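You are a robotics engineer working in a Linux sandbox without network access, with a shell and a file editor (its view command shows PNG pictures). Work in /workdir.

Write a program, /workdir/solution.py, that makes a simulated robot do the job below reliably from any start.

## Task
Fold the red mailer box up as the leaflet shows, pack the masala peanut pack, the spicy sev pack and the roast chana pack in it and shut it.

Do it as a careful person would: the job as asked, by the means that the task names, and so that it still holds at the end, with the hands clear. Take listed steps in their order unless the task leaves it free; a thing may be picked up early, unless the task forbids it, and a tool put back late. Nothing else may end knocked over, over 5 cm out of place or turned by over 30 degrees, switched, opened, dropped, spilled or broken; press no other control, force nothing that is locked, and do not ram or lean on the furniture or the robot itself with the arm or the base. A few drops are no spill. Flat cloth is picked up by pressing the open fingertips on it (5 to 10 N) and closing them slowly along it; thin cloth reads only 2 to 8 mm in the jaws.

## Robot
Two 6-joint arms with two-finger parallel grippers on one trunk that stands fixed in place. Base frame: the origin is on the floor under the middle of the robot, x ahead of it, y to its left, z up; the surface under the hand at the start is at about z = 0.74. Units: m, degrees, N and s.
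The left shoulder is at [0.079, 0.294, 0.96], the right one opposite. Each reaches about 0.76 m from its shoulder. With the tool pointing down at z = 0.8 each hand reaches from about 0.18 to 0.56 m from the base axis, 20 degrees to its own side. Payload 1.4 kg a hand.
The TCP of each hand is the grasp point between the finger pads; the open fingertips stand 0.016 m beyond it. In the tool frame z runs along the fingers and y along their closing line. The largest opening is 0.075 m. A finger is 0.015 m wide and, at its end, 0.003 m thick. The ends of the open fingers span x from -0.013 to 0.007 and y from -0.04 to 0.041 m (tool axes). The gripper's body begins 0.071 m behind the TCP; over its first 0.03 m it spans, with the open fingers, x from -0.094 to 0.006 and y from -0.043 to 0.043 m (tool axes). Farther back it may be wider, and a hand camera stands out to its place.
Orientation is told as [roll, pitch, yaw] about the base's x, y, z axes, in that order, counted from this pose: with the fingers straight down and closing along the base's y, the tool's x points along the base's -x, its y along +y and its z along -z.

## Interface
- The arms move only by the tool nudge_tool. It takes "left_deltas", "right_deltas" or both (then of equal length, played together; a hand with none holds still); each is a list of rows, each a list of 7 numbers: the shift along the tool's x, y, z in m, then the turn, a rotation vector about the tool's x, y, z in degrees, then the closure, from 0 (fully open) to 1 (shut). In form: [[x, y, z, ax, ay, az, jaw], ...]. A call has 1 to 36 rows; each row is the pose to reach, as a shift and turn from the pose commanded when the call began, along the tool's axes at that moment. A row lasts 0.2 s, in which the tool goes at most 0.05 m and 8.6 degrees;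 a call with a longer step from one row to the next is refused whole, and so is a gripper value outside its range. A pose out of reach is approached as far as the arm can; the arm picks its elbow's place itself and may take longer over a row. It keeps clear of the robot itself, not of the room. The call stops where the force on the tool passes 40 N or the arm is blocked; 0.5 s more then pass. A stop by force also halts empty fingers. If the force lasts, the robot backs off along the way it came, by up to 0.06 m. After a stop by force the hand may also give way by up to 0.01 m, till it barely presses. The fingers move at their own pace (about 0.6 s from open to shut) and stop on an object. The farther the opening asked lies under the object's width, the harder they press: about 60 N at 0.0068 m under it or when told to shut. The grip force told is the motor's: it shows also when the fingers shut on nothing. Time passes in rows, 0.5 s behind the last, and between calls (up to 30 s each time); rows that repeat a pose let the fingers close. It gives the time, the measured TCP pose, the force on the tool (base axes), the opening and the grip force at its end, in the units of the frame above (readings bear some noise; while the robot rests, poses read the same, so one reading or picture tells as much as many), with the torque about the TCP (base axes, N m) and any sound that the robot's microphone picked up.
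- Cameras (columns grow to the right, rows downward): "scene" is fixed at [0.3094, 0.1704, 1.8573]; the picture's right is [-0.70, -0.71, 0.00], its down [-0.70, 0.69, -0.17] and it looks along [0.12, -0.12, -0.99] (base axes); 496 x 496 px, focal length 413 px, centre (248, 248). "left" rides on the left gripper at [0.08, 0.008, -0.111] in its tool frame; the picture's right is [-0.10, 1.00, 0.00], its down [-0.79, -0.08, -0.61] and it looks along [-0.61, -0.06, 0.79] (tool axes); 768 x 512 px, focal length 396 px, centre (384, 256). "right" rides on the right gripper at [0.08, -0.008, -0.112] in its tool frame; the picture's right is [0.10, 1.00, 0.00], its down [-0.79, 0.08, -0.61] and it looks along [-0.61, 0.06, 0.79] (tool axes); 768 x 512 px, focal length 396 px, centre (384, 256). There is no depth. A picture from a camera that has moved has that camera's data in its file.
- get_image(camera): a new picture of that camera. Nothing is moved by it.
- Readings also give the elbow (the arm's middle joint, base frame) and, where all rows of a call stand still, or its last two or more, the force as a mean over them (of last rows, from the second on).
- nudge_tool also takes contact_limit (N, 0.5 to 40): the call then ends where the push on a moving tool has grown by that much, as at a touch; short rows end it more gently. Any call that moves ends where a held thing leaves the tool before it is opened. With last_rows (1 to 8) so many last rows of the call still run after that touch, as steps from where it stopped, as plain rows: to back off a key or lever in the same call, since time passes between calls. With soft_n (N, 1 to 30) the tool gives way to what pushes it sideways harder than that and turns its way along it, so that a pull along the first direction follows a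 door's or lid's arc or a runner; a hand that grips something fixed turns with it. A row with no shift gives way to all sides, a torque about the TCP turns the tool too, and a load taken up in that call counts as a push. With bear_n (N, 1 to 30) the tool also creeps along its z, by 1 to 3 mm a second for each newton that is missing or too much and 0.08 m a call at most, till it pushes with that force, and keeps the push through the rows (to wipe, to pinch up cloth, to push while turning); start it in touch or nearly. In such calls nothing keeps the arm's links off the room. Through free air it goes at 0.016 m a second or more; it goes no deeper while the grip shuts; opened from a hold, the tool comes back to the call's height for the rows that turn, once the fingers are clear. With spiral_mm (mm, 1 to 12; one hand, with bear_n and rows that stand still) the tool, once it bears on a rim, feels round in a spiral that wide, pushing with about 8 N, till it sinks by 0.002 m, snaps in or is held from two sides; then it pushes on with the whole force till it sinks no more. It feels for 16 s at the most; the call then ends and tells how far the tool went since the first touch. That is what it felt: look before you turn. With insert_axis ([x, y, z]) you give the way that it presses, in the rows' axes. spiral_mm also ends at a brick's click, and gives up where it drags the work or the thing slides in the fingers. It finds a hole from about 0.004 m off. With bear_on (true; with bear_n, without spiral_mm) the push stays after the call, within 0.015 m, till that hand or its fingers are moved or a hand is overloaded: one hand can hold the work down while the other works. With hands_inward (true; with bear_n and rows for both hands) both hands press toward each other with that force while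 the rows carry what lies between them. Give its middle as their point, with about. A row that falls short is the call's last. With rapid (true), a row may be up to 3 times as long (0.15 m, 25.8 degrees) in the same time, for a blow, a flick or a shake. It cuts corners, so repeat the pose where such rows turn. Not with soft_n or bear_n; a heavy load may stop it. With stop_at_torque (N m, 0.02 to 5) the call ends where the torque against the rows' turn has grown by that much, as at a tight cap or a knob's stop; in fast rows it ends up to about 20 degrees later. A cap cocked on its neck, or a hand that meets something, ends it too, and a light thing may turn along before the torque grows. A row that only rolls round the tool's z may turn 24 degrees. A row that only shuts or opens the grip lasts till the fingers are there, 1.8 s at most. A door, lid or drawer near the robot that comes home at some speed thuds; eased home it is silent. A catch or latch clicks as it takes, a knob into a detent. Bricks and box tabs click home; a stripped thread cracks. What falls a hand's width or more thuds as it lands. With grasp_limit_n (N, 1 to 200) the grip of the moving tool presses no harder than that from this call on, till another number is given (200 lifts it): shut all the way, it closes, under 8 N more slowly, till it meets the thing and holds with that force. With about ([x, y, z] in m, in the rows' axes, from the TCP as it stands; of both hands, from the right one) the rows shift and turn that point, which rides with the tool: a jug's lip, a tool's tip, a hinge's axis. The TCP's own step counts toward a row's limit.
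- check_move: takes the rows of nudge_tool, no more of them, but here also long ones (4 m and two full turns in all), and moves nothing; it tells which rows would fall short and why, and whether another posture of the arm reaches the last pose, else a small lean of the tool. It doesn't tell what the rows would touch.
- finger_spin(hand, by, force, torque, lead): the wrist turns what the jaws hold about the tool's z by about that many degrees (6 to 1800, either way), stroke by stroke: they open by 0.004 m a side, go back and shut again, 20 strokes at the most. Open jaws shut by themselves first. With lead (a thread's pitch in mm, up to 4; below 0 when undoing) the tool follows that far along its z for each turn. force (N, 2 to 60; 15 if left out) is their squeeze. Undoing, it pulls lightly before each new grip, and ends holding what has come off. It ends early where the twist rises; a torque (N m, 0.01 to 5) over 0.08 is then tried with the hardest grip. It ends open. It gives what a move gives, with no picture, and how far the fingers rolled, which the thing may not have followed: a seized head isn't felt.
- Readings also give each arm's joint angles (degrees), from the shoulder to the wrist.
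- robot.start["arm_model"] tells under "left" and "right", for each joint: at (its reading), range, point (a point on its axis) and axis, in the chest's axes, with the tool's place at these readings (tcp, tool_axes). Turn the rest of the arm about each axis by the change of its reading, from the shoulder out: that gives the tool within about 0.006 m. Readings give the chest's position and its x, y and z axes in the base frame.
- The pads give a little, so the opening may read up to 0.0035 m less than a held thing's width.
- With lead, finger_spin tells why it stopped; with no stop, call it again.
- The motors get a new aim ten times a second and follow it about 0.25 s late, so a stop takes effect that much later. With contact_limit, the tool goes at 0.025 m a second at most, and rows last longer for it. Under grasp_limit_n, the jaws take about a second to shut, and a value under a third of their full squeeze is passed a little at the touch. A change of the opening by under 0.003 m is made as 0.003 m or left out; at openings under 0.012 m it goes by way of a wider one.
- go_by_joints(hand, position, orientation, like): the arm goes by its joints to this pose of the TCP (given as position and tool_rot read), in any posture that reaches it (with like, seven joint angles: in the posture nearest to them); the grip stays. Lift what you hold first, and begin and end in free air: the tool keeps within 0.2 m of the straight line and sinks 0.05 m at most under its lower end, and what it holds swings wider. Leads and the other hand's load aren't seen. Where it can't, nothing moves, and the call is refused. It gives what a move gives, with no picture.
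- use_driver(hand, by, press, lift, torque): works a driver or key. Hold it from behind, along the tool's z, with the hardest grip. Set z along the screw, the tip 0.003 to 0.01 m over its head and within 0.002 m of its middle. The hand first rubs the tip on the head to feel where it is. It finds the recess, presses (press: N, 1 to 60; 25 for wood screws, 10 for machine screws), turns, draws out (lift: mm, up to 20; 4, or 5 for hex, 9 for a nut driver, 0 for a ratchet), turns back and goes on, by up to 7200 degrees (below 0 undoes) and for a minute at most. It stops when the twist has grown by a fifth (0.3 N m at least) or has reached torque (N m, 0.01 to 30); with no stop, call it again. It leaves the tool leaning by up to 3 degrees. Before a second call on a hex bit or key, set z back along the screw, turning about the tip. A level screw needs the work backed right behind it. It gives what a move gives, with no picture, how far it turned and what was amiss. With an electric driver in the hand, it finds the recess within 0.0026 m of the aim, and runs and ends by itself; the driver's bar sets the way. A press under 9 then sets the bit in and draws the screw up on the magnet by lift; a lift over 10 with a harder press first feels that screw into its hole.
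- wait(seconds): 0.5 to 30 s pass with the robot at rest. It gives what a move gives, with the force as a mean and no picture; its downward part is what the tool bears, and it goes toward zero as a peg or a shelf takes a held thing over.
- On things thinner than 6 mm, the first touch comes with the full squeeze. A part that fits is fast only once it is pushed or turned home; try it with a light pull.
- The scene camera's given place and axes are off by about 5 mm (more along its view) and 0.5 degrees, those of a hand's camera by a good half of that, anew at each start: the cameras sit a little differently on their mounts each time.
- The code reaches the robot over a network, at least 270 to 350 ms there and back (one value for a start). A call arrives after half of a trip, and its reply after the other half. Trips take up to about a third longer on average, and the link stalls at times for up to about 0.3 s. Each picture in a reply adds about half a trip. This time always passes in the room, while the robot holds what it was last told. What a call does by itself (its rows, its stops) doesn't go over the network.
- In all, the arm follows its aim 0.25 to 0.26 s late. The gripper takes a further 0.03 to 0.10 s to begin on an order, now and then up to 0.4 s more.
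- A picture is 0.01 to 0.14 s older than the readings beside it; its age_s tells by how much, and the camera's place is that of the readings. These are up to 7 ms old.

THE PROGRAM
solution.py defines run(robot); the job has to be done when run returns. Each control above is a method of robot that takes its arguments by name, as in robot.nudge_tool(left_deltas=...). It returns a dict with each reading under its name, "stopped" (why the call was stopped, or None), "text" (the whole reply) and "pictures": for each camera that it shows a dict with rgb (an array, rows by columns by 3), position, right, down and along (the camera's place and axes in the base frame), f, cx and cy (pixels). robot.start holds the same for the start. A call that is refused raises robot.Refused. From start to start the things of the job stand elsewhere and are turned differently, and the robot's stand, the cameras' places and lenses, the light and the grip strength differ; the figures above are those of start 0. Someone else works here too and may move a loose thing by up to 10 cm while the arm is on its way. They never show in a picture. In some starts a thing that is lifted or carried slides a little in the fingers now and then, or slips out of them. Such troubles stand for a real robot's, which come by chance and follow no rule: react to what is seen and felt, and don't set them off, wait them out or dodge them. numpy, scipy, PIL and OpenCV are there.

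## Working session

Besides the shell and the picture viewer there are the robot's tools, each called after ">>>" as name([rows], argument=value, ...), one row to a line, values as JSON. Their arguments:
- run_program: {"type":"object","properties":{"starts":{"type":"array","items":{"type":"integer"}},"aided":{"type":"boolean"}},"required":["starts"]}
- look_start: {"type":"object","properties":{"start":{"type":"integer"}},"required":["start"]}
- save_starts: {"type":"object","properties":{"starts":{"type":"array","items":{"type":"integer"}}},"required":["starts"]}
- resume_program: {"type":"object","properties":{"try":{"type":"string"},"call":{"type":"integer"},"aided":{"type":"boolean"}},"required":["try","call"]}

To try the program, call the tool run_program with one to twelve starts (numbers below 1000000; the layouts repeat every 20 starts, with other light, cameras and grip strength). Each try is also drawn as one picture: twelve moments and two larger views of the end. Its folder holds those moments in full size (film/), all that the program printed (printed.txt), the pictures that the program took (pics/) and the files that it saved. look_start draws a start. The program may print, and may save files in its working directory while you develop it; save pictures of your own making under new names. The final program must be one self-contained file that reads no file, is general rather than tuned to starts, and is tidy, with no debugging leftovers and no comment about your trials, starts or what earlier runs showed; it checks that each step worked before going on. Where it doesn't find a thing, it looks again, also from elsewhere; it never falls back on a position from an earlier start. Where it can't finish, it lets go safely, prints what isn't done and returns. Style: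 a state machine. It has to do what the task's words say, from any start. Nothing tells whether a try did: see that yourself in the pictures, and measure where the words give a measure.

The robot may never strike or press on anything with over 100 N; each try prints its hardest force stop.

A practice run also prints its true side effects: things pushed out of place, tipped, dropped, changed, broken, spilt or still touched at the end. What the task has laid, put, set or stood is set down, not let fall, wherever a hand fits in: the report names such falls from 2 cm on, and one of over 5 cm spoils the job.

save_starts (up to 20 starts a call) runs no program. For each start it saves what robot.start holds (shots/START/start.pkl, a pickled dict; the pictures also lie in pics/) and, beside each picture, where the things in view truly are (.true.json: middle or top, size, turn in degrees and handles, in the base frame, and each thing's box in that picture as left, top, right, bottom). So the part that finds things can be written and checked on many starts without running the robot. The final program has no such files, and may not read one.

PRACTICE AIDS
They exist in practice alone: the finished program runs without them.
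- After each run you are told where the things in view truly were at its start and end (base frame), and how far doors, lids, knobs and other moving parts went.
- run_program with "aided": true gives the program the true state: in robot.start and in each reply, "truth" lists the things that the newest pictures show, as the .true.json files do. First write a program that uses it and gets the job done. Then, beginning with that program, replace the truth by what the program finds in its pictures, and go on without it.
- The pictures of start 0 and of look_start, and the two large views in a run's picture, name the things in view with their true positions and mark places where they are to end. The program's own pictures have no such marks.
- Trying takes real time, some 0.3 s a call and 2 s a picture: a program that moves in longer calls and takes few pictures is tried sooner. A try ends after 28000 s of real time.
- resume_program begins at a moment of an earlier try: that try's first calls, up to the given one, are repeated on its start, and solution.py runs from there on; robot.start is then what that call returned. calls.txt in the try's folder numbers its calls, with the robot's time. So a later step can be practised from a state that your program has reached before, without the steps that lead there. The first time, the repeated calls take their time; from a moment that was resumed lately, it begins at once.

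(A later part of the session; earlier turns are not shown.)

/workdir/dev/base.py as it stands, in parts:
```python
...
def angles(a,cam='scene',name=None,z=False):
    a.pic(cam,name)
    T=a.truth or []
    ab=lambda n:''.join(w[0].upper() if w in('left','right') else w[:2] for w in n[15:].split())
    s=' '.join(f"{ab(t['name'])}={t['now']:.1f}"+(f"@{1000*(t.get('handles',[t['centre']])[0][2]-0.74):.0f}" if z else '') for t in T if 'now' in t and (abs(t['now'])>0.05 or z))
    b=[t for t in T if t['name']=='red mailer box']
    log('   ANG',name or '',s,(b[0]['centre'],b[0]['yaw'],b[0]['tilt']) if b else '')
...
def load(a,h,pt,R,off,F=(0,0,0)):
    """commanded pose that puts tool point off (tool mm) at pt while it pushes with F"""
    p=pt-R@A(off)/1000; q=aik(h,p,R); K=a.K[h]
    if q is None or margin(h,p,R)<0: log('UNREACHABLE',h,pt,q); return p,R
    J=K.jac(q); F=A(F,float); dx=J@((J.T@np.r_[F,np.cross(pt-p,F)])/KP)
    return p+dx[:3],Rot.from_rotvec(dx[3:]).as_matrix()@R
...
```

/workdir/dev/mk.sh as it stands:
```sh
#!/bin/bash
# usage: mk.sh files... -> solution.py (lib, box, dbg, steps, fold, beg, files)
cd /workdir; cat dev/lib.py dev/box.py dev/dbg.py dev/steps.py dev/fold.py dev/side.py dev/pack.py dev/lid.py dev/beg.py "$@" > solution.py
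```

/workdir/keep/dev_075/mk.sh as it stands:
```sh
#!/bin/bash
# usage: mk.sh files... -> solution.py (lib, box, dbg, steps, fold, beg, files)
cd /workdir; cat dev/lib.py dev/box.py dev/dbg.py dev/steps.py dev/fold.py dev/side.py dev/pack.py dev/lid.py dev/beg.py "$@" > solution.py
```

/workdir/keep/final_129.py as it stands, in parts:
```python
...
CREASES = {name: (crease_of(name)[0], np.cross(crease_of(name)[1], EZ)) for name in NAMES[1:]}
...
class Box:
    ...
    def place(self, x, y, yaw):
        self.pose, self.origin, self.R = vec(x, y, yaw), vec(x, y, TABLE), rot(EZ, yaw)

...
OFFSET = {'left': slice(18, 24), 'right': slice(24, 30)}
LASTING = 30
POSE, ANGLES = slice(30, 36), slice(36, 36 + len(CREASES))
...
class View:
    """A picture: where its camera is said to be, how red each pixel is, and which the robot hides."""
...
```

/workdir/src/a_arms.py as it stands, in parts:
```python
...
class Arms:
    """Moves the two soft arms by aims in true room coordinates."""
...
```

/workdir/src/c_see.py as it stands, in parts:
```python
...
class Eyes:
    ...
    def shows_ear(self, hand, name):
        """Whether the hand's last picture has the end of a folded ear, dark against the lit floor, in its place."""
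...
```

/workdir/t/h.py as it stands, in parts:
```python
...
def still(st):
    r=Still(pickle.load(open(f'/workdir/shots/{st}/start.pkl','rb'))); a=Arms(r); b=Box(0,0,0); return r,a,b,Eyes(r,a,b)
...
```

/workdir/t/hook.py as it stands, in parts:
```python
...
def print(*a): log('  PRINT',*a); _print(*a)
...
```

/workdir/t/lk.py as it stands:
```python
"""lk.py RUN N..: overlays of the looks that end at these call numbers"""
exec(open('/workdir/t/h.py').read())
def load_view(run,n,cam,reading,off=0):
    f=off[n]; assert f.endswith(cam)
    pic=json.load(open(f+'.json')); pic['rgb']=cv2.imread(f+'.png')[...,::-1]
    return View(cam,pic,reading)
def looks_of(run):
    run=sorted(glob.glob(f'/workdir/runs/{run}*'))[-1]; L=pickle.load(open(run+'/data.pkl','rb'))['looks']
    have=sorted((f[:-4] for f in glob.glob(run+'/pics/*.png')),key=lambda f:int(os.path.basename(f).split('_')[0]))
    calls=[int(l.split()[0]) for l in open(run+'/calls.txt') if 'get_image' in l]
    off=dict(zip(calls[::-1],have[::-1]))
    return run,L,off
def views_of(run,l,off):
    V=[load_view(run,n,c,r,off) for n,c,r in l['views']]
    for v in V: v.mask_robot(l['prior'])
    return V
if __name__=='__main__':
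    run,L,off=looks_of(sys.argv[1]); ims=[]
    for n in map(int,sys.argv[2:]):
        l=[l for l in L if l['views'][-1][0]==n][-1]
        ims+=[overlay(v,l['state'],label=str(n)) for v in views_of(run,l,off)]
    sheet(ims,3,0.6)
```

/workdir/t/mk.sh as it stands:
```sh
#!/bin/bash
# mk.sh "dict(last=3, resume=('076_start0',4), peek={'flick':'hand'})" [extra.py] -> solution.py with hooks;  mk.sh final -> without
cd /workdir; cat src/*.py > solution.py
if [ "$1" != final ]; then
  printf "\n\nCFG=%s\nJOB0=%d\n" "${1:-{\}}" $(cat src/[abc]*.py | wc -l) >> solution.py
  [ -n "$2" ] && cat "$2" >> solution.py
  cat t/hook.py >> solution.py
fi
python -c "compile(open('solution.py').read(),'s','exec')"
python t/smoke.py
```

```bash
cd /workdir && cat > t/eartest3.py <<'E'
exec(open('/workdir/t/lk.py').read().split("if __name__")[0])
D=pickle.load(open('/tmp/ears.pkl','rb')); r,a,b,E=still(0); C={}
for d in D:
    pic=json.load(open(d['file']+'.json')); pic['rgb']=cv2.imread(d['file']+'.png')[...,::-1]
    h=d['cam']; s=d['state']; E.views={h:View(h,pic,d['reading'])}; E.errors=s[:LASTING]; a.offset[h]=s[OFFSET[h]]+s[-6:]
    b.place(*s[POSE][:3]); b.angles.update(zip(CREASES,s[ANGLES]))
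    for w in ('front','back'):
        n=f'{h} {w} ear'
        if n in d['truth']:
            k=(n,d['truth'][n]>65,bool(E.shows_ear(h,n))); C[k]=C.get(k,0)+1
for k in sorted(C): print(k,C[k])
E
python t/eartest3.py; python t/dry.py 7 4 5 2>&1 | tail -15 | cut -c1-220
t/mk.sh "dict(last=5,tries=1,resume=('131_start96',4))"
```

```text
('left back ear', True, True) 118
('left front ear', False, False) 61
('left front ear', True, True) 57
('right back ear', True, True) 19
('right front ear', False, False) 43
('right front ear', True, True) 20
7 shove [0. 0. 0.] [390. 190.  55.] [684.   0.]
7 press:147/shove:225/place_blank:241/bring_box:290  GAP(1, 'body', 'body') CHEST0
7 press:150/shove:225/place_blank:241/bring_box:290  CHEST0
7 press:153/shove:225/place_blank:241/bring_box:290  CHEST0
7 shove:226/place_blank:241/bring_box:290  CHEST0
7 close the left side TROUBLE the box does not go where it is needed
7 close the left side not done
7 lock the left side TROUBLE the box does not go where it is needed
7 lock the left side not done
calls, rows, pictures [14, 108, 8]
Trouble while trying to close the left side: the box is not to be made out
smoke ok
```

```bash
cd /workdir && python t/dry.py 7 0 11 2>&1 | grep -i "ear\|TROUBLE\|calls" | cut -c1-220; grep -n "peek" src/*.py | head
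```

```text
    self.fold_ear(hand, 'back')
  File "/workdir/src/d_job.py", line 491, in fold_ear
    if self.eyes.look('scene', hand) < 12 and self.box.angles[name] > 70 and self.eyes.shows_ear(hand, name):
  File "/workdir/src/c_see.py", line 416, in shows_ear
```

>>> resume_program(try="131_start96", call=175, aided=true)

```text
start 96: the program ran to its end; ended at 471 s after 66 calls; force stops 0; side effects: none; picture: runs/133_start96/film.png
truly, at the start (base frame, m): red mailer box middle [0.371, 0.198, 0.741], turned -117.0 degrees; masala peanut pack middle [0.368, -0.134, 0.757], turned -118.0 degrees; red mailer box inside top [0.375, 0.197, 0.743], turned -117.0 degrees; spicy sev pack middle [0.437, -0.166, 0.757], turned -115.0 degrees; roast chana pack middle [0.506, -0.198, 0.757], turned -112.0 degrees; red mailer box front wall middle [0.293, 0.239, 0.741], turned to 0.0 degrees (shut 90.0, open 0.0); red mailer box back wall middle [0.451, 0.157, 0.741], turned to -0.0 degrees (shut 90.0, open 0.0); red mailer box left outer wall middle [0.429, 0.31, 0.741], turned to -0.0 degrees (shut 90.0, open 0.0); red mailer box left front ear middle [0.346, 0.341, 0.741], turned to -0.0 degrees (shut 90.0, open 0.0); red mailer box right outer wall middle [0.313, 0.087, 0.741], turned to -0.0 degrees (shut 90.0, open 0.0); red mailer box left back ear middle [0.502, 0.26, 0.741], turned to 0.0 degrees (shut 90.0, open 0.0); red mailer box right front ear middle [0.241, 0.137, 0.741], turned to -0.0 degrees (shut 90.0, open 0.0); red mailer box left wall top middle [0.446, 0.342, 0.741], turned to 0.0 degrees (shut 90.0, open 0.0); red mailer box right back ear middle [0.396, 0.056, 0.741], turned to 0.0 degrees (shut 90.0, open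 0.0); pack tray middle [0.437, -0.166, 0.747], turned -115.0 degrees; red mailer box right wall top middle [0.297, 0.055, 0.741], turned to 0.0 degrees (shut 90.0, open 0.0)
truly, at the end (base frame, m): red mailer box middle [0.426, 0.197, 0.741], turned -80.0 degrees; masala peanut pack middle [0.368, -0.134, 0.757], turned -118.0 degrees; red mailer box inside top [0.429, 0.197, 0.743], turned -80.0 degrees; spicy sev pack middle [0.437, -0.166, 0.757], turned -115.0 degrees; roast chana pack middle [0.506, -0.198, 0.757], turned -112.0 degrees; red mailer box left lid wing middle [0.491, 0.315, 0.855], turned to 1.1 degrees (shut 90.0, open 0.0); red mailer box left wall top middle [0.411, 0.286, 0.807], turned to 79.8 degrees (shut 90.0, open 0.0); red mailer box left outer wall middle [0.41, 0.289, 0.774], turned to 89.6 degrees (shut 90.0, open 0.0); red mailer box left back ear middle [0.443, 0.291, 0.774], turned to 89.5 degrees (shut 90.0, open 0.0); red mailer box left inner wall middle [0.411, 0.282, 0.776], turned to 99.5 degrees (shut 90.0, open 0.0); pack tray middle [0.437, -0.166, 0.747], turned -115.0 degrees; red mailer box tuck flap middle [0.549, 0.217, 0.928], turned to -1.3 degrees (shut 90.0, open 0.0); red mailer box lid middle [0.509, 0.211, 0.855], turned to -26.0 degrees (shut 90.0, open 0.0); red mailer box back wall middle [0.483, 0.206, 0.774], turned to 87.7 degrees (shut 90.0, open 0.0); red mailer box front wall middle [0.368, 0.187, 0.774], turned to 87.5 degrees (shut 90.0, open 0.0); red mailer box right inner wall middle [0.458, 0.002, 0.744], turned to 1.3 degrees (shut 90.0, open 0.0)
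truly, parts that move: red mailer box front wall turns from 90 (shut) to 0 (open) degrees: 0 at the start, 0 to 87.5 on the way, 87.5 at the end; red mailer box back wall turns from 90 (shut) to 0 (open) degrees: -0 at the start, -0 to 92.4 on the way, 87.7 at the end; red mailer box left outer wall turns from 90 (shut) to 0 (open) degrees: -0 at the start, -0 to 90.4 on the way, 89.6 at the end; red mailer box left front ear turns from 90 (shut) to 0 (open) degrees: -0 at the start, -19.6 to 155.8 on the way, 89.5 at the end; red mailer box right outer wall turns from 90 (shut) to 0 (open) degrees: -0 at the start, -0 to 8.1 on the way, 0.5 at the end; red mailer box left back ear turns from 90 (shut) to 0 (open) degrees: 0 at the start, -39.1 to 172 on the way, 89.5 at the end; red mailer box right front ear turns from 90 (shut) to 0 (open) degrees: -0 at the start, -20.8 to -0 on the way, -20.8 at the end; red mailer box left wall top turns from 90 (shut) to 0 (open) degrees: 0 at the start, 0 to 97.6 on the way, 79.8 at the end
```

```bash
cd /workdir && grep "fold_ear\|==" runs/133_start96/log.txt | cut -c1-200; grep -n "look\|Eyes" t/dry.py | cut -c1-220
```

```text
== 4 close the left side #175 t334 real1
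s #196 fold_ear:486/close_side:590 l at[109 153  52] e[  2   3 -10] w0
m #197 fold_ear:487/close_side:590 l at[107  96  19] e[ 0  1 -3] w0
m #198 fold_ear:488/close_side:590 l at[45 54 29] e[ 9 -1  7] w0
m #199 fold_ear:489/close_side:590 l at[-23 143  42] e[ 1  3 -5] w0
s #200 fold_ear:490/close_side:590 l at[ -1 210  75] e[-1  0  0] w75
L #202 fold_ear:491/close_side:590 sl 0.86 0.89 0.86 0.83 [413 205  10] d[-13.    5.1   1.3] front80 Lbe85(90)~10 Rfe-14(-20)
s #203 fold_ear:486/close_side:591 l at[-101  172   62] e[-4 -3  0] w0
m #204 fold_ear:487/close_side:591 l at[-96 121  21] e[ 1  1 -1] w0
m #205 fold_ear:488/close_side:591 l at[-47  53  22] e[-10  -2   0] w0
m #206 fold_ear:489/close_side:591 l at[ 24 142  49] e[0 1 2] w0
s #207 fold_ear:490/close_side:591 l at[ -1 210  72] e[-1  0 -3] w75
L #209 fold_ear:491/close_side:591 sl 0.85 0.88 0.86 0.84 0.87 [414 205  10] d[-12.    4.    1.3] Lfe85(80)~10 Lbe86(90)~10 Rfe-14(-20)
== 6 close the right side #241 t469 real249
47:def look(self,*c,**k): self.views=dict.fromkeys(c,0); CALLS[2]+=len(c); self.box.angles.update(self.expected); self.expected={}; return 0
62:Arms.play,Arms.jaws,Arms.settle,Eyes.look,Eyes.find_blank,Eyes.find_fingers,Eyes.take,Job.shove=play,jaws,lambda s,h:0,look,find_blank,lambda s,v:0,take,shove
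75:        except Trouble as t: print(ST,state.name,'TROUBLE',t); JOB.eyes.look()
```

```bash
cd /workdir && python - <<'E'
s=open('t/dry.py').read()
s=s.replace("Arms.play,Arms.jaws,Arms.settle,","_EAR=Counter()\ndef _shows(s,h,n): _EAR[n]+=1; return _EAR[n]>int(os.environ.get('EAR',0))\nEyes.shows_ear=_shows\nArms.play,Arms.jaws,Arms.settle,",1)
open('t/dry.py','w').write(s)
E
for e in 0 2; do echo EAR=$e; EAR=$e python t/dry.py 7 0 11 2>&1 | grep -i "ear\|TROUBLE\|calls" | cut -c1-220; done; echo old; mv src src_new; cp -r keep/src_129 src; python t/dry.py 7 0 11 2>&1 | grep -i "ear\|TROUBLE\|calls" | cut -c1-220; rm -r src; mv src_new src
```

```text
EAR=0
7 fold_ear:488/close_side:590 r.cam-tray:11
7 fold_ear:490/close_side:590 r.f15-fearR:11
7 fold_ear:488/close_side:591 r.cam-tray:13
calls, rows, pictures [238, 1605, 104]
EAR=2
7 fold_ear:488/close_side:590 r.cam-tray:11
7 fold_ear:490/close_side:590 r.f15-fearR:11
7 fold_ear:488/close_side:590 r.cam-tray:12
7 fold_ear:488/close_side:590 r.cam-tray:13
7 fold_ear:488/close_side:591 r.cam-tray:13
calls, rows, pictures [278, 1935, 120]
old
7 fold_ear:484/close_side:586 r.cam-tray:11
7 fold_ear:486/close_side:586 r.f15-fearR:11
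7 fold_ear:484/close_side:587 r.cam-pack:13 r.cam-tray:13
calls, rows, pictures [238, 1605, 104]
```

```bash
cd /workdir && sed -n '645,$p' src/d_job.py
```

```text
        arms.move(hand, aim(rest, 52), pace=30)

    def fold_wing(self, hand):
        """Fold a wing so far onto the lid that it springs back to square."""
        arms, s, name, R = self.arms, SIDE[hand], f'{hand} wing', tool(-SIDE[hand] * 88, 13)

        def held(angle, out=0):
            return self.on_lid(name, {name: angle}, (184, s * (110 + out), CARD / 2), tool(-s * 90, 18))

        def astride(angle, gap, push=0, radius=39):
            along, normal = vec(0, s * cosd(angle), sind(angle)), vec(0, -s * sind(angle), cosd(angle))
            return self.on_lid('lid', {}, vec(184, s * 81.6, CARD / 2) + radius * along - CARD / 2 * normal, R,
                               push * normal, at=(0, -np.sign(R[0, 1]) * gap / 2, 16), gap=gap)

        self.eyes.expect({name: 90}, 10)
        self.eyes.expect({'lid': self.box.angles['lid']}, 8)
        if self.box.angles[name] < 30:
            self.wring(hand, held, self.box.angles[name], 95, 50)
            arms.move(hand, astride(20, 50, 0, 85), pace=25)
        else:
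            arms.swing(**{hand: [astride(20, 50, 0, 85)]})
        arms.move(hand, astride(25, 50, 0, 55), pace=25)
        arms.move(hand, *[astride(*row) for row in (
            (45, 60, 0), (60, 62, 0.5), (75, 62, 1), (90, 58, 2), (105, 52, 2.5), (120, 44, 2), (135, 36, 1.5),
            (150, 26, 1), (168, 14, 0))], pace=12, rest=2)
        deeper = self.on_lid('lid', {}, (184, s * 40, CARD), R, gap=12.7 - 2 * self.folds[name])
        arms.move(hand, astride(150, 30), deeper.but(gap=30), deeper, pace=12, rest=2)
        self.folds[name] += 1
        arms.move(hand, astride(150, 35), astride(120, 60), astride(90, 70), astride(70, 70, 0, 50),
                  astride(35, 70, 0, 88), pace=22)

    def fold_right_wing(self):
        self.carry_by_side(FLAP_POSE['right'])
        self.lean('left', 12)
        self.fold_wing('right')
        self.park('right')
        self.carry('left', FLAP_POSE['left'])
        self.let_go('left')

    def fold_left_wing(self):
        self.hold_front(90)
        self.fold_wing('left')
        self.let_go('right')

    def fold_tuck(self):
        lid = self.box.angles['lid']

        def held(angle, out=0):
            return self.on_lid('tuck', {'tuck': angle, 'lid': np.interp(angle, (0, 70), (lid, -28))},
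                               (254 + out * sind(25), 54 + out * cosd(25), CARD / 2), tool(-90, 25))

        self.hold_front(90)
        self.eyes.expect({'tuck': 52})
        self.eyes.expect({'lid': lid}, 8)
        self.wring('left', held, self.box.angles['tuck'], 105, 54)
        self.let_go('right')

    def press_tuck(self):
        """Crease the tuck flap further, yet only so far that it will spring against the front wall and hold the lid.

        The flat side of the fingers presses on its edge, straight towards the lid's crease, so the lid stays put.
        The other hand keeps the box from tipping over backwards.
        """
        arms, box = self.arms, self.box
        start, force = vec(box.angles['lid'], box.angles['tuck']), 5 + self.repeats

        def aim(share, push=0, over=0):
            R, t = box.panel('tuck', zip(('lid', 'tuck'), start + share * (vec(-41, 123) - start)))
            return box.aim(R @ vec(289, 0, 0) + t + over * EZ, tool(0, 13), push * tool(0, 13)[:, 0],
                           at=(6.5, 0, -45), gap=0)

        self.hold_side('left')
        self.hover('right', aim(0, over=40).shifted(box.R @ vec(-110, 0, 0), gap=0))
        self.eyes.expect({'lid': -34, 'tuck': 60}, 8)
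        arms.move('right', aim(0, over=30), aim(0, over=5), pace=25)
        arms.move('right', *[aim(share, 1 + (force - 1) * share) for share in np.linspace(0, 1, 6)], pace=10, rest=1)
        self.creased = arms.where('right')[2] < aim(1).point[2] + 8 + 3 * self.repeats
        arms.move('right', aim(0.8, 2), aim(0.5, 1), aim(0.1), aim(0.1, over=30), pace=15)
        arms.move('right', arms.aim['right'].shifted(box.R @ vec(-110, 0, 10)))
        self.leave_side('left')

    # ---- packing

    def find_pack(self, name):
        """Find a pack, and look at it closely from a side that shows all of it."""
        for camera in ('scene', 'right', 'left'):
            view = self.eyes.take(camera)
            places = pack_spot(name, view, view.eye(self.eyes.errors))[0]
            if len(places) > 300:
                break
        require(len(places) > 300, f'the {name} is not to be seen')
        for azimuth, slope in ((80, 80), (45, 85), (100, 60), (10, 85)):
            aim = gaze(places.mean(0), azimuth, slope, 0, 300)
            if leeway('right', aim) > 2:
                self.arms.swing(right=[aim])
                view = self.eyes.take('right')
                pose = pack_pose(name, view, view.eye(self.eyes.errors))
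                if pose:
                    return pose
        raise Trouble(f'the {name} is not in plain view')

    def pick(self, name):
        arms, (place, yaw) = self.arms, self.find_pack(name)
        over, grip = pack_grip(place, yaw)
        arms.swing(right=[over])
        view = self.eyes.take('right')
        again = pack_pose(name, view, view.eye(self.eyes.errors))
        if again:
            require(np.linalg.norm(again[0] - place) < 15, f'the {name} has been moved')
            grip = grip.but(point=again[0] + 5 * EZ)
        for aside in (0, 5, -5, 10, -10)[:1 + 2 * self.repeats]:
            aim = grip.shifted(aside * rot(EZ, yaw) @ EY)
            arms.move('right', aim.shifted(27 * EZ), aim.but(pace=7), pace=25, rest=1)
            if arms.where('right')[2] < grip.point[2] + 12:
                break
            arms.move('right', aim.shifted(27 * EZ), pace=25)
        else:
            raise Trouble(f'the fingers do not get down beside the {name}')
        arms.jaws('right', 0, 16)
        require(abs(arms.width('right') - 41) < 5, f'the {name} is not between the fingers')
        self.taken_at = grip
        arms.move('right', grip.shifted(15 * EZ, pace=8), drawn_in('right', grip.shifted(110 * EZ)), holding=True)

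    def put_back(self):
        """Lower the pack in the fingers to where it was taken, so that it need not be dropped."""
        arms, grip, self.taken_at = self.arms, self.taken_at, None
        arms.settle('right')
        here = arms.here('right')
        arms.move('right', here.shifted(min(0, here.point[2] - TABLE - 125) * here.R[:, 2]), pace=20)
        arms.swing(right=[drawn_in('right', grip.shifted(110 * EZ))])
        arms.move('right', grip.shifted(20 * EZ), grip.but(pace=7), pace=25, rest=1)

    def in_box(self, y, z, lean=None, **more):
        """The aim that leads the right hand into the box, past its lid."""
        return self.box.aim((np.interp(z, (20, 80, 125), (4.5, -3, -30)), y, z), rot(EX, lean or y / 8) @ tool(0, 65),
                            **more)

    def is_on_floor(self):
        return self.box.local(self.arms.where('right'))[2] < 15

    def reach_floor(self, y, **how):
        """Go down into the box, feeling for room to either side; return the place where the hand is down."""
        places = y + vec(0, 0, -7, 7, -14, 14, 0)
        self.arms.move('right', self.in_box(y, 80), pace=25, **how)
        for last, y in zip(places, places[1:]):
            self.arms.move('right', self.in_box(last, 33), self.in_box(y, 33),
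                           self.in_box(y, CARD + 4, push=-1.5 * EZ, pace=7), pace=25, rest=1, **how)
            if self.is_on_floor():
                break
        return y

    def leave_box(self, y):
        self.arms.move('right', self.in_box(y, 35, pace=10), self.in_box(y, 80), self.in_box(y, 125))

    def on_floor(self, x, y):
        return self.box.aim((x, y, CARD + 5), rot(EX, y / 8) @ tool(0, 65), pace=5)

    def release(self, y):
        """Slide the pack in the fingers back, away from where the tuck flap comes down, and leave it there."""
        if self.is_on_floor():
            self.arms.move('right', self.on_floor(9, y), rest=1)
        self.arms.jaws('right', self.arms.width('right') + 6)
        self.taken_at = None
        self.leave_box(y)

    def stow(self, name):
        self.hover('right', self.in_box(PLACES_IN_BOX[name], 125))
        require(self.arms.width('right') > 30, f'the {name} has slipped from the fingers')
        self.release(self.reach_floor(PLACES_IN_BOX[name], holding=True))

    def set_back(self, x, y):
        """Take a new hold of a pack that lies too near the front wall."""
        self.hover('right', self.in_box(y, 125, gap=50))
        y = self.reach_floor(y)
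        if self.is_on_floor():
            self.arms.move('right', self.on_floor(x, y), rest=1)
            self.arms.jaws('right', 0, 16)
        self.release(y)

    def make_room(self):
        """Spread the two packs in the box apart with the backs of the fingers."""
        self.hover('right', self.in_box(0, 125, gap=0))
        y = self.reach_floor(0)
        if self.is_on_floor():
            self.arms.move('right', *[self.in_box(y * share, CARD + 4, gap=gap) for share, gap in (
                (1, 12), (0.7, 20), (0.4, 28), (0, 36), (0, 42), (0, 46), (0, 46), (0, 40))])
        self.leave_box(0)

    def close_up(self, side):
        """Push an outer pack in, to leave room for the wing; the shut fingertips get behind it along the wall."""
        def aim(y, z, down=0, **more):
            return self.in_box(side * y, z, lean=side * 27).shifted(-6 * self.box.R @ EX, push=-down * EZ, **more)

        self.arms.swing(right=[aim(25, 125, gap=0)])
        self.arms.move('right', aim(50, 80), aim(68, 35), aim(88, 35, pace=6), aim(88, 14, 1.5, pace=5),
                       pace=25, rest=1)
        self.arms.move('right', aim(68, 14, 0.5), pace=4, rest=1)
        self.arms.move('right', aim(70, 35, pace=10), aim(50, 80), aim(25, 125))

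    def find_in_box(self, name):
        self.arms.swing(right=[gaze(self.box.origin, 50, 78, 0, 290)])
        view = self.eyes.take('right')
        return pack_in_box(name, view, view.eye(self.eyes.errors), self.box)

    def pack(self, name):
        is_middle, place = not PLACES_IN_BOX[name], self.repeats and self.find_in_box(name)
        if not place:
            if is_middle:
                self.make_room()
            self.park('right')
            self.pick(name)
            self.stow(name)
            place = self.find_in_box(name)
            require(place, f'the {name} is not in the box')
        if place[0] < -5 and self.repeats < TRIES - 1:
            self.set_back(*place)
            return
        if is_middle:
            self.close_up(1)
            self.close_up(-1)
        self.packed.add(name)

    # ---- shutting

    def fork(self, lid, tuck, reach, off=0):
        """The aim that has one fingertip of the left hand on the tuck flap and the other on the lid.

        They push with what the two creases take. reach is the first one's distance from the corner.
        """
        (R, t), (S, u) = (self.box.panel(name, {'lid': lid, 'tuck': tuck}) for name in ('tuck', 'lid'))
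        short = np.interp(tuck, (70, 114), (23, 29))
        front = R @ vec(230.7 + reach, -25, 0) + t
        span = S @ vec(230.7 - short, -25, 0) + u - front
        gap, tilt = np.linalg.norm(span), min(-heading(span[::2]), np.interp(lid, (-38, -20), (18, 50)))
        on_tuck = (not off) * 3 * max(tuck - 60, 0) / reach
        on_lid = (lid > -15) * max(0, 130 - on_tuck * (reach + 109 * cosd(tuck))) / (109 - short)
        return self.box.aim(front - off * R[:, 2], rot(EY, tilt) @ tool(-90, np.interp(lid, (0, 45), (33, 55))),
                            on_tuck * R[:, 2] + on_lid * S[:, 2], at=(5, -gap / 2, 16), gap=gap)

    def follow(self, hand, aims):
        """Go through the aims one by one, and make up for how far the hand is pushed off them."""
        extra = np.zeros(3)
        for aim in aims:
            for _ in range(3):
                self.arms.move(hand, aim.shifted(extra, gap=aim.gap), pace=12)
                lag = aim.point - self.arms.where(hand)
                extra = np.clip(extra + 0.7 * lag, -18, 18)
                if np.linalg.norm(lag) < 5:
                    break
            require(np.linalg.norm(lag) < 16, 'something is in the way of the lid')

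    def feel_front(self):
        """Touch the front wall with the fork; return how far beyond its aims the hand gets, across that wall."""
        arms, box, fork = self.arms, self.box, self.fork(59, 114, 36)

        def aim(x, y, z, push=0):
            return fork.but(point=box.world((x, y, z)), push=box.R @ (push * EX), gap=fork.gap)

        self.hover('left', aim(-78, 80, 130))
        arms.move('left', aim(-75, -25, 100), aim(-75, -25, 56), pace=25)
        arms.move('left', aim(-HALF_X, -25, 56, 3), pace=5, rest=1)
        beyond = -HALF_X - CARD / 2 - box.local(arms.where('left'))[0]
        arms.move('left', aim(-75, -25, 56), aim(-75, -25, 100), aim(-78, 80, 130), pace=25)
        require(abs(beyond) < 15, 'the front wall is not where it is seen')
        return box.R @ EX * beyond

    def lead_tuck_in(self):
        """Swing the lid down in the fork of the fingers, which bends the tuck flap in behind the front wall."""
        box, beyond = self.box, self.feel_front()
        lid, tuck = box.angles['lid'], box.angles['tuck']
        steps = [(lid, tuck, 46, 22), (lid, tuck, 46, 3)]
        steps += [(angle, max(bend, tuck), *more) for angle, bend, *more in CLOSING if angle > lid]
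        aims = [self.fork(*step) for step in steps]
        aims = [aim.shifted(-beyond * np.interp(step[0], (-10, 40), (0, 1)), gap=aim.gap)
                for aim, step in zip(aims, steps)]
        self.eyes.expect(SHUT, 12)
        self.arms.swing(left=[aims[0].but(point=box.world((10, 125, 265)), gap=aims[0].gap),
                              aims[0].shifted(box.R @ vec(0, 110, 55)), aims[0].shifted(35 * EZ)])
        self.follow('left', aims)

    def reopen(self):
        """Hook a finger under a lid that has not gone in and bend it back, so that its crease resists again."""
        arms, box, finger = self.arms, self.box, tool(-90, 35)

        def under(angle, out=0):
            point = vec(HALF_X - 130 * cosd(angle), 80, 65 + 130 * sind(angle)) - out * finger[:, 2]
            return box.aim(point, finger, at=(-3, 0, -22), gap=0)

        first = max(0, 35 - box.angles['lid'])
        self.hold_side('right')
        self.creased = False
        self.eyes.expect({'lid': -26, 'tuck': 45, 'left wing': 85, 'right wing': 85}, 12)
        arms.swing(left=[under(first, 120), under(first, 65)])
        arms.move('left', *map(under, np.linspace(first, 147, 11)), pace=15, rest=1)
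        arms.move('left', under(120), under(90), under(90, 80), pace=20)
        self.leave_side('right')

    def shut(self):
        arms, box = self.arms, self.box

        def on_top(lid, push, gap=OPEN):
            R, t = box.panel('lid', {'lid': lid})
            return box.aim(R @ vec(197, -25, -1) + t, rot(EY, -12) @ tool(-90, 55), push * R[:, 2],
                           at=(0, gap / 2, 16), gap=gap)

        self.hold_side('right')
        if self.is_tuck_in():
            self.eyes.expect(SHUT, 12)
            arms.swing(left=[on_top(70, 0).shifted(60 * EZ, gap=OPEN)])
        else:
            self.lead_tuck_in()
        arms.move('left', on_top(72, 3, 60), on_top(80, 4), on_top(88, 6), pace=8)
        arms.move('left', on_top(90, 12), pace=8, rest=2)
        arms.move('left', on_top(88, 0), on_top(70, 0), on_top(48, 0), pace=8)
        arms.move('left', on_top(48, 0).shifted(50 * EZ), on_top(48, 0).shifted(box.R @ vec(0, 130, 50)), pace=30)
        self.leave_side('right')
        arms.swing(**{hand: [gaze(box.origin + 45 * EZ, -SIDE[hand] * 75, 45, 0, 340)] for hand in HANDS})
        self.eyes.look('scene', *HANDS)


# ------------------------------------------------------------------------------- state machine

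# A state has the pose that the box is brought to first, what is then done, and the test that it is done.
State = namedtuple('State', 'name pose act is_done')


def side_states(side):
    return (State(f'close the {side} side', SIDE_POSE[side] if side == 'left' else None,
                  lambda job: job.close_side(side), lambda job: job.is_closed(side)),
            State(f'lock the {side} side', SIDE_POSE[side],
                  lambda job: job.lock_side(side), lambda job: job.is_locked(side)))


def pack_state(name):
    return State(f'pack the {name}', FLAP_POSE['left'], lambda job: job.pack(name), lambda job: name in job.packed)


STATES = (
    State('find the blank', None, Job.survey, lambda job: job.found),
    State('prop the lid up', WALL_POSE, Job.prop_lid, lambda job: job.is_folded(back=7) or job.is_folded(front=25)),
    State('fold the front wall', WALL_POSE, Job.fold_front,
          lambda job: job.is_folded(front=79) or job.is_folded(back=50)),
    State('fold the back wall', WALL_POSE, Job.fold_back, Job.is_back_up),
    *side_states('left'),
    *side_states('right'),
    State('open the lid again', None, Job.reopen, lambda job: not job.is_ajar()),
    State('fold the right wing', None, Job.fold_right_wing, lambda job: job.is_square('right')),
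    State('fold the left wing', FLAP_POSE['left'], Job.fold_left_wing, lambda job: job.is_square('left')),
    State('fold the tuck flap', FLAP_POSE['left'], Job.fold_tuck, lambda job: job.is_folded(tuck=40)),
    State('crease the tuck flap', FLAP_POSE['left'], Job.press_tuck, lambda job: job.creased),
    *map(pack_state, TINTS),
    State('shut the lid', SHUT_POSE, Job.shut, Job.is_shut))
BACK_OFF = State('back off', None, Job.back_off, None)
TRIES = 5


def run(robot):
    """Always take up the first state that is not done; after trouble, back off and look first."""
    job, tries, state = Job(robot), Counter(), STATES[0]
    while state and tries[state.name] < TRIES:
        job.repeats = tries[state.name]
        tries[state.name] += 1
        try:
            job.bring_box(state.pose)
            state.act(job)
            if state is not BACK_OFF:
                job.inspect()
        except Trouble as trouble:
            print(f'Trouble while trying to {state.name}: {trouble}')
            state = BACK_OFF
        else:
            tries[BACK_OFF.name] = 0
            state = next((state for state in STATES if not state.is_done(job)), None)
    left = [state.name for state in STATES if not state.is_done(job)]
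    print('Not done: ' + ', '.join(left) if left else 'The box is folded, packed and shut.')
```

```bash
cd /workdir && t/mk.sh final && cp solution.py keep/final_134.py && cp -r src keep/src_134 && diff keep/final_129.py solution.py; awk 'length>120' solution.py | wc -l
```

```text
smoke ok
823a824,832
>     def shows_ear(self, hand, name):
>         """Whether the hand's last picture has the end of a folded ear, dark against the lit floor, in its place."""
>         view, box, (R, t) = self.views[hand], self.box, self.box.panel(name, {name: 85})
>         eye = view.eye(self.errors, self.arms.offset[hand] - self.errors[OFFSET[hand]])
>         across_end = corners(range(64, 104, 3), range(134, 151), 0) * np.sign(OUTLINES[NAMES.index(name)][0])
>         x, y = view.pixels(box.origin + (across_end @ R.T + t) @ box.R.T, eye).T
>         light = np.log(5 + map_coordinates(view.rgb[..., 0], (y, x), order=1, mode='nearest')).reshape(17, -1)
>         return np.median(light[6:] - light[:-6], 1).max() > 0.09
> 
1377,1378c1386,1391
<         for push in vec(2.4, 3, 3.6) + 0.4 * self.repeats:
<             first = min(self.box.angles[name], 0) - (40 if wall == 'back' else 28)
---
>         def sweep(angles, inset, push=0):
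>             """Near the crease the finger can't slide off the ear's end; at last it has to keep clear of the wall."""
>             return [aim(angle, push, 40 - np.interp(angle, (100, 150), (inset, 0))) for angle in angles]
> 
>         first = min(self.box.angles[name], 0) - (40 if wall == 'back' else 28)
>         for push, inset in zip(vec(2.4, 3, 3.6) + 0.4 * self.repeats, vec(0, 4, 7) + 6 * (wall == 'front')):
1383,1384c1396,1397
<             self.arms.move(hand, *[aim(angle, push) for angle in np.linspace(first + 25, 156, 13)], pace=18)
<             self.arms.move(hand, aim(130), aim(100), aim(75, 0, 45), aim(60, 0, 95, 25), pace=22)
---
>             self.arms.move(hand, *sweep(np.linspace(first + 25, 156, 13), inset, push), pace=18)
>             self.arms.move(hand, *sweep((130, 100), inset), aim(75, 0, 45), aim(60, 0, 95, 25), pace=22)
1386c1399
<             if self.eyes.look('scene', hand) < 12 and self.box.angles[name] > 70:
---
>             if self.eyes.look('scene', hand) < 12 and self.box.angles[name] > 70 and self.eyes.shows_ear(hand, name):
0
```

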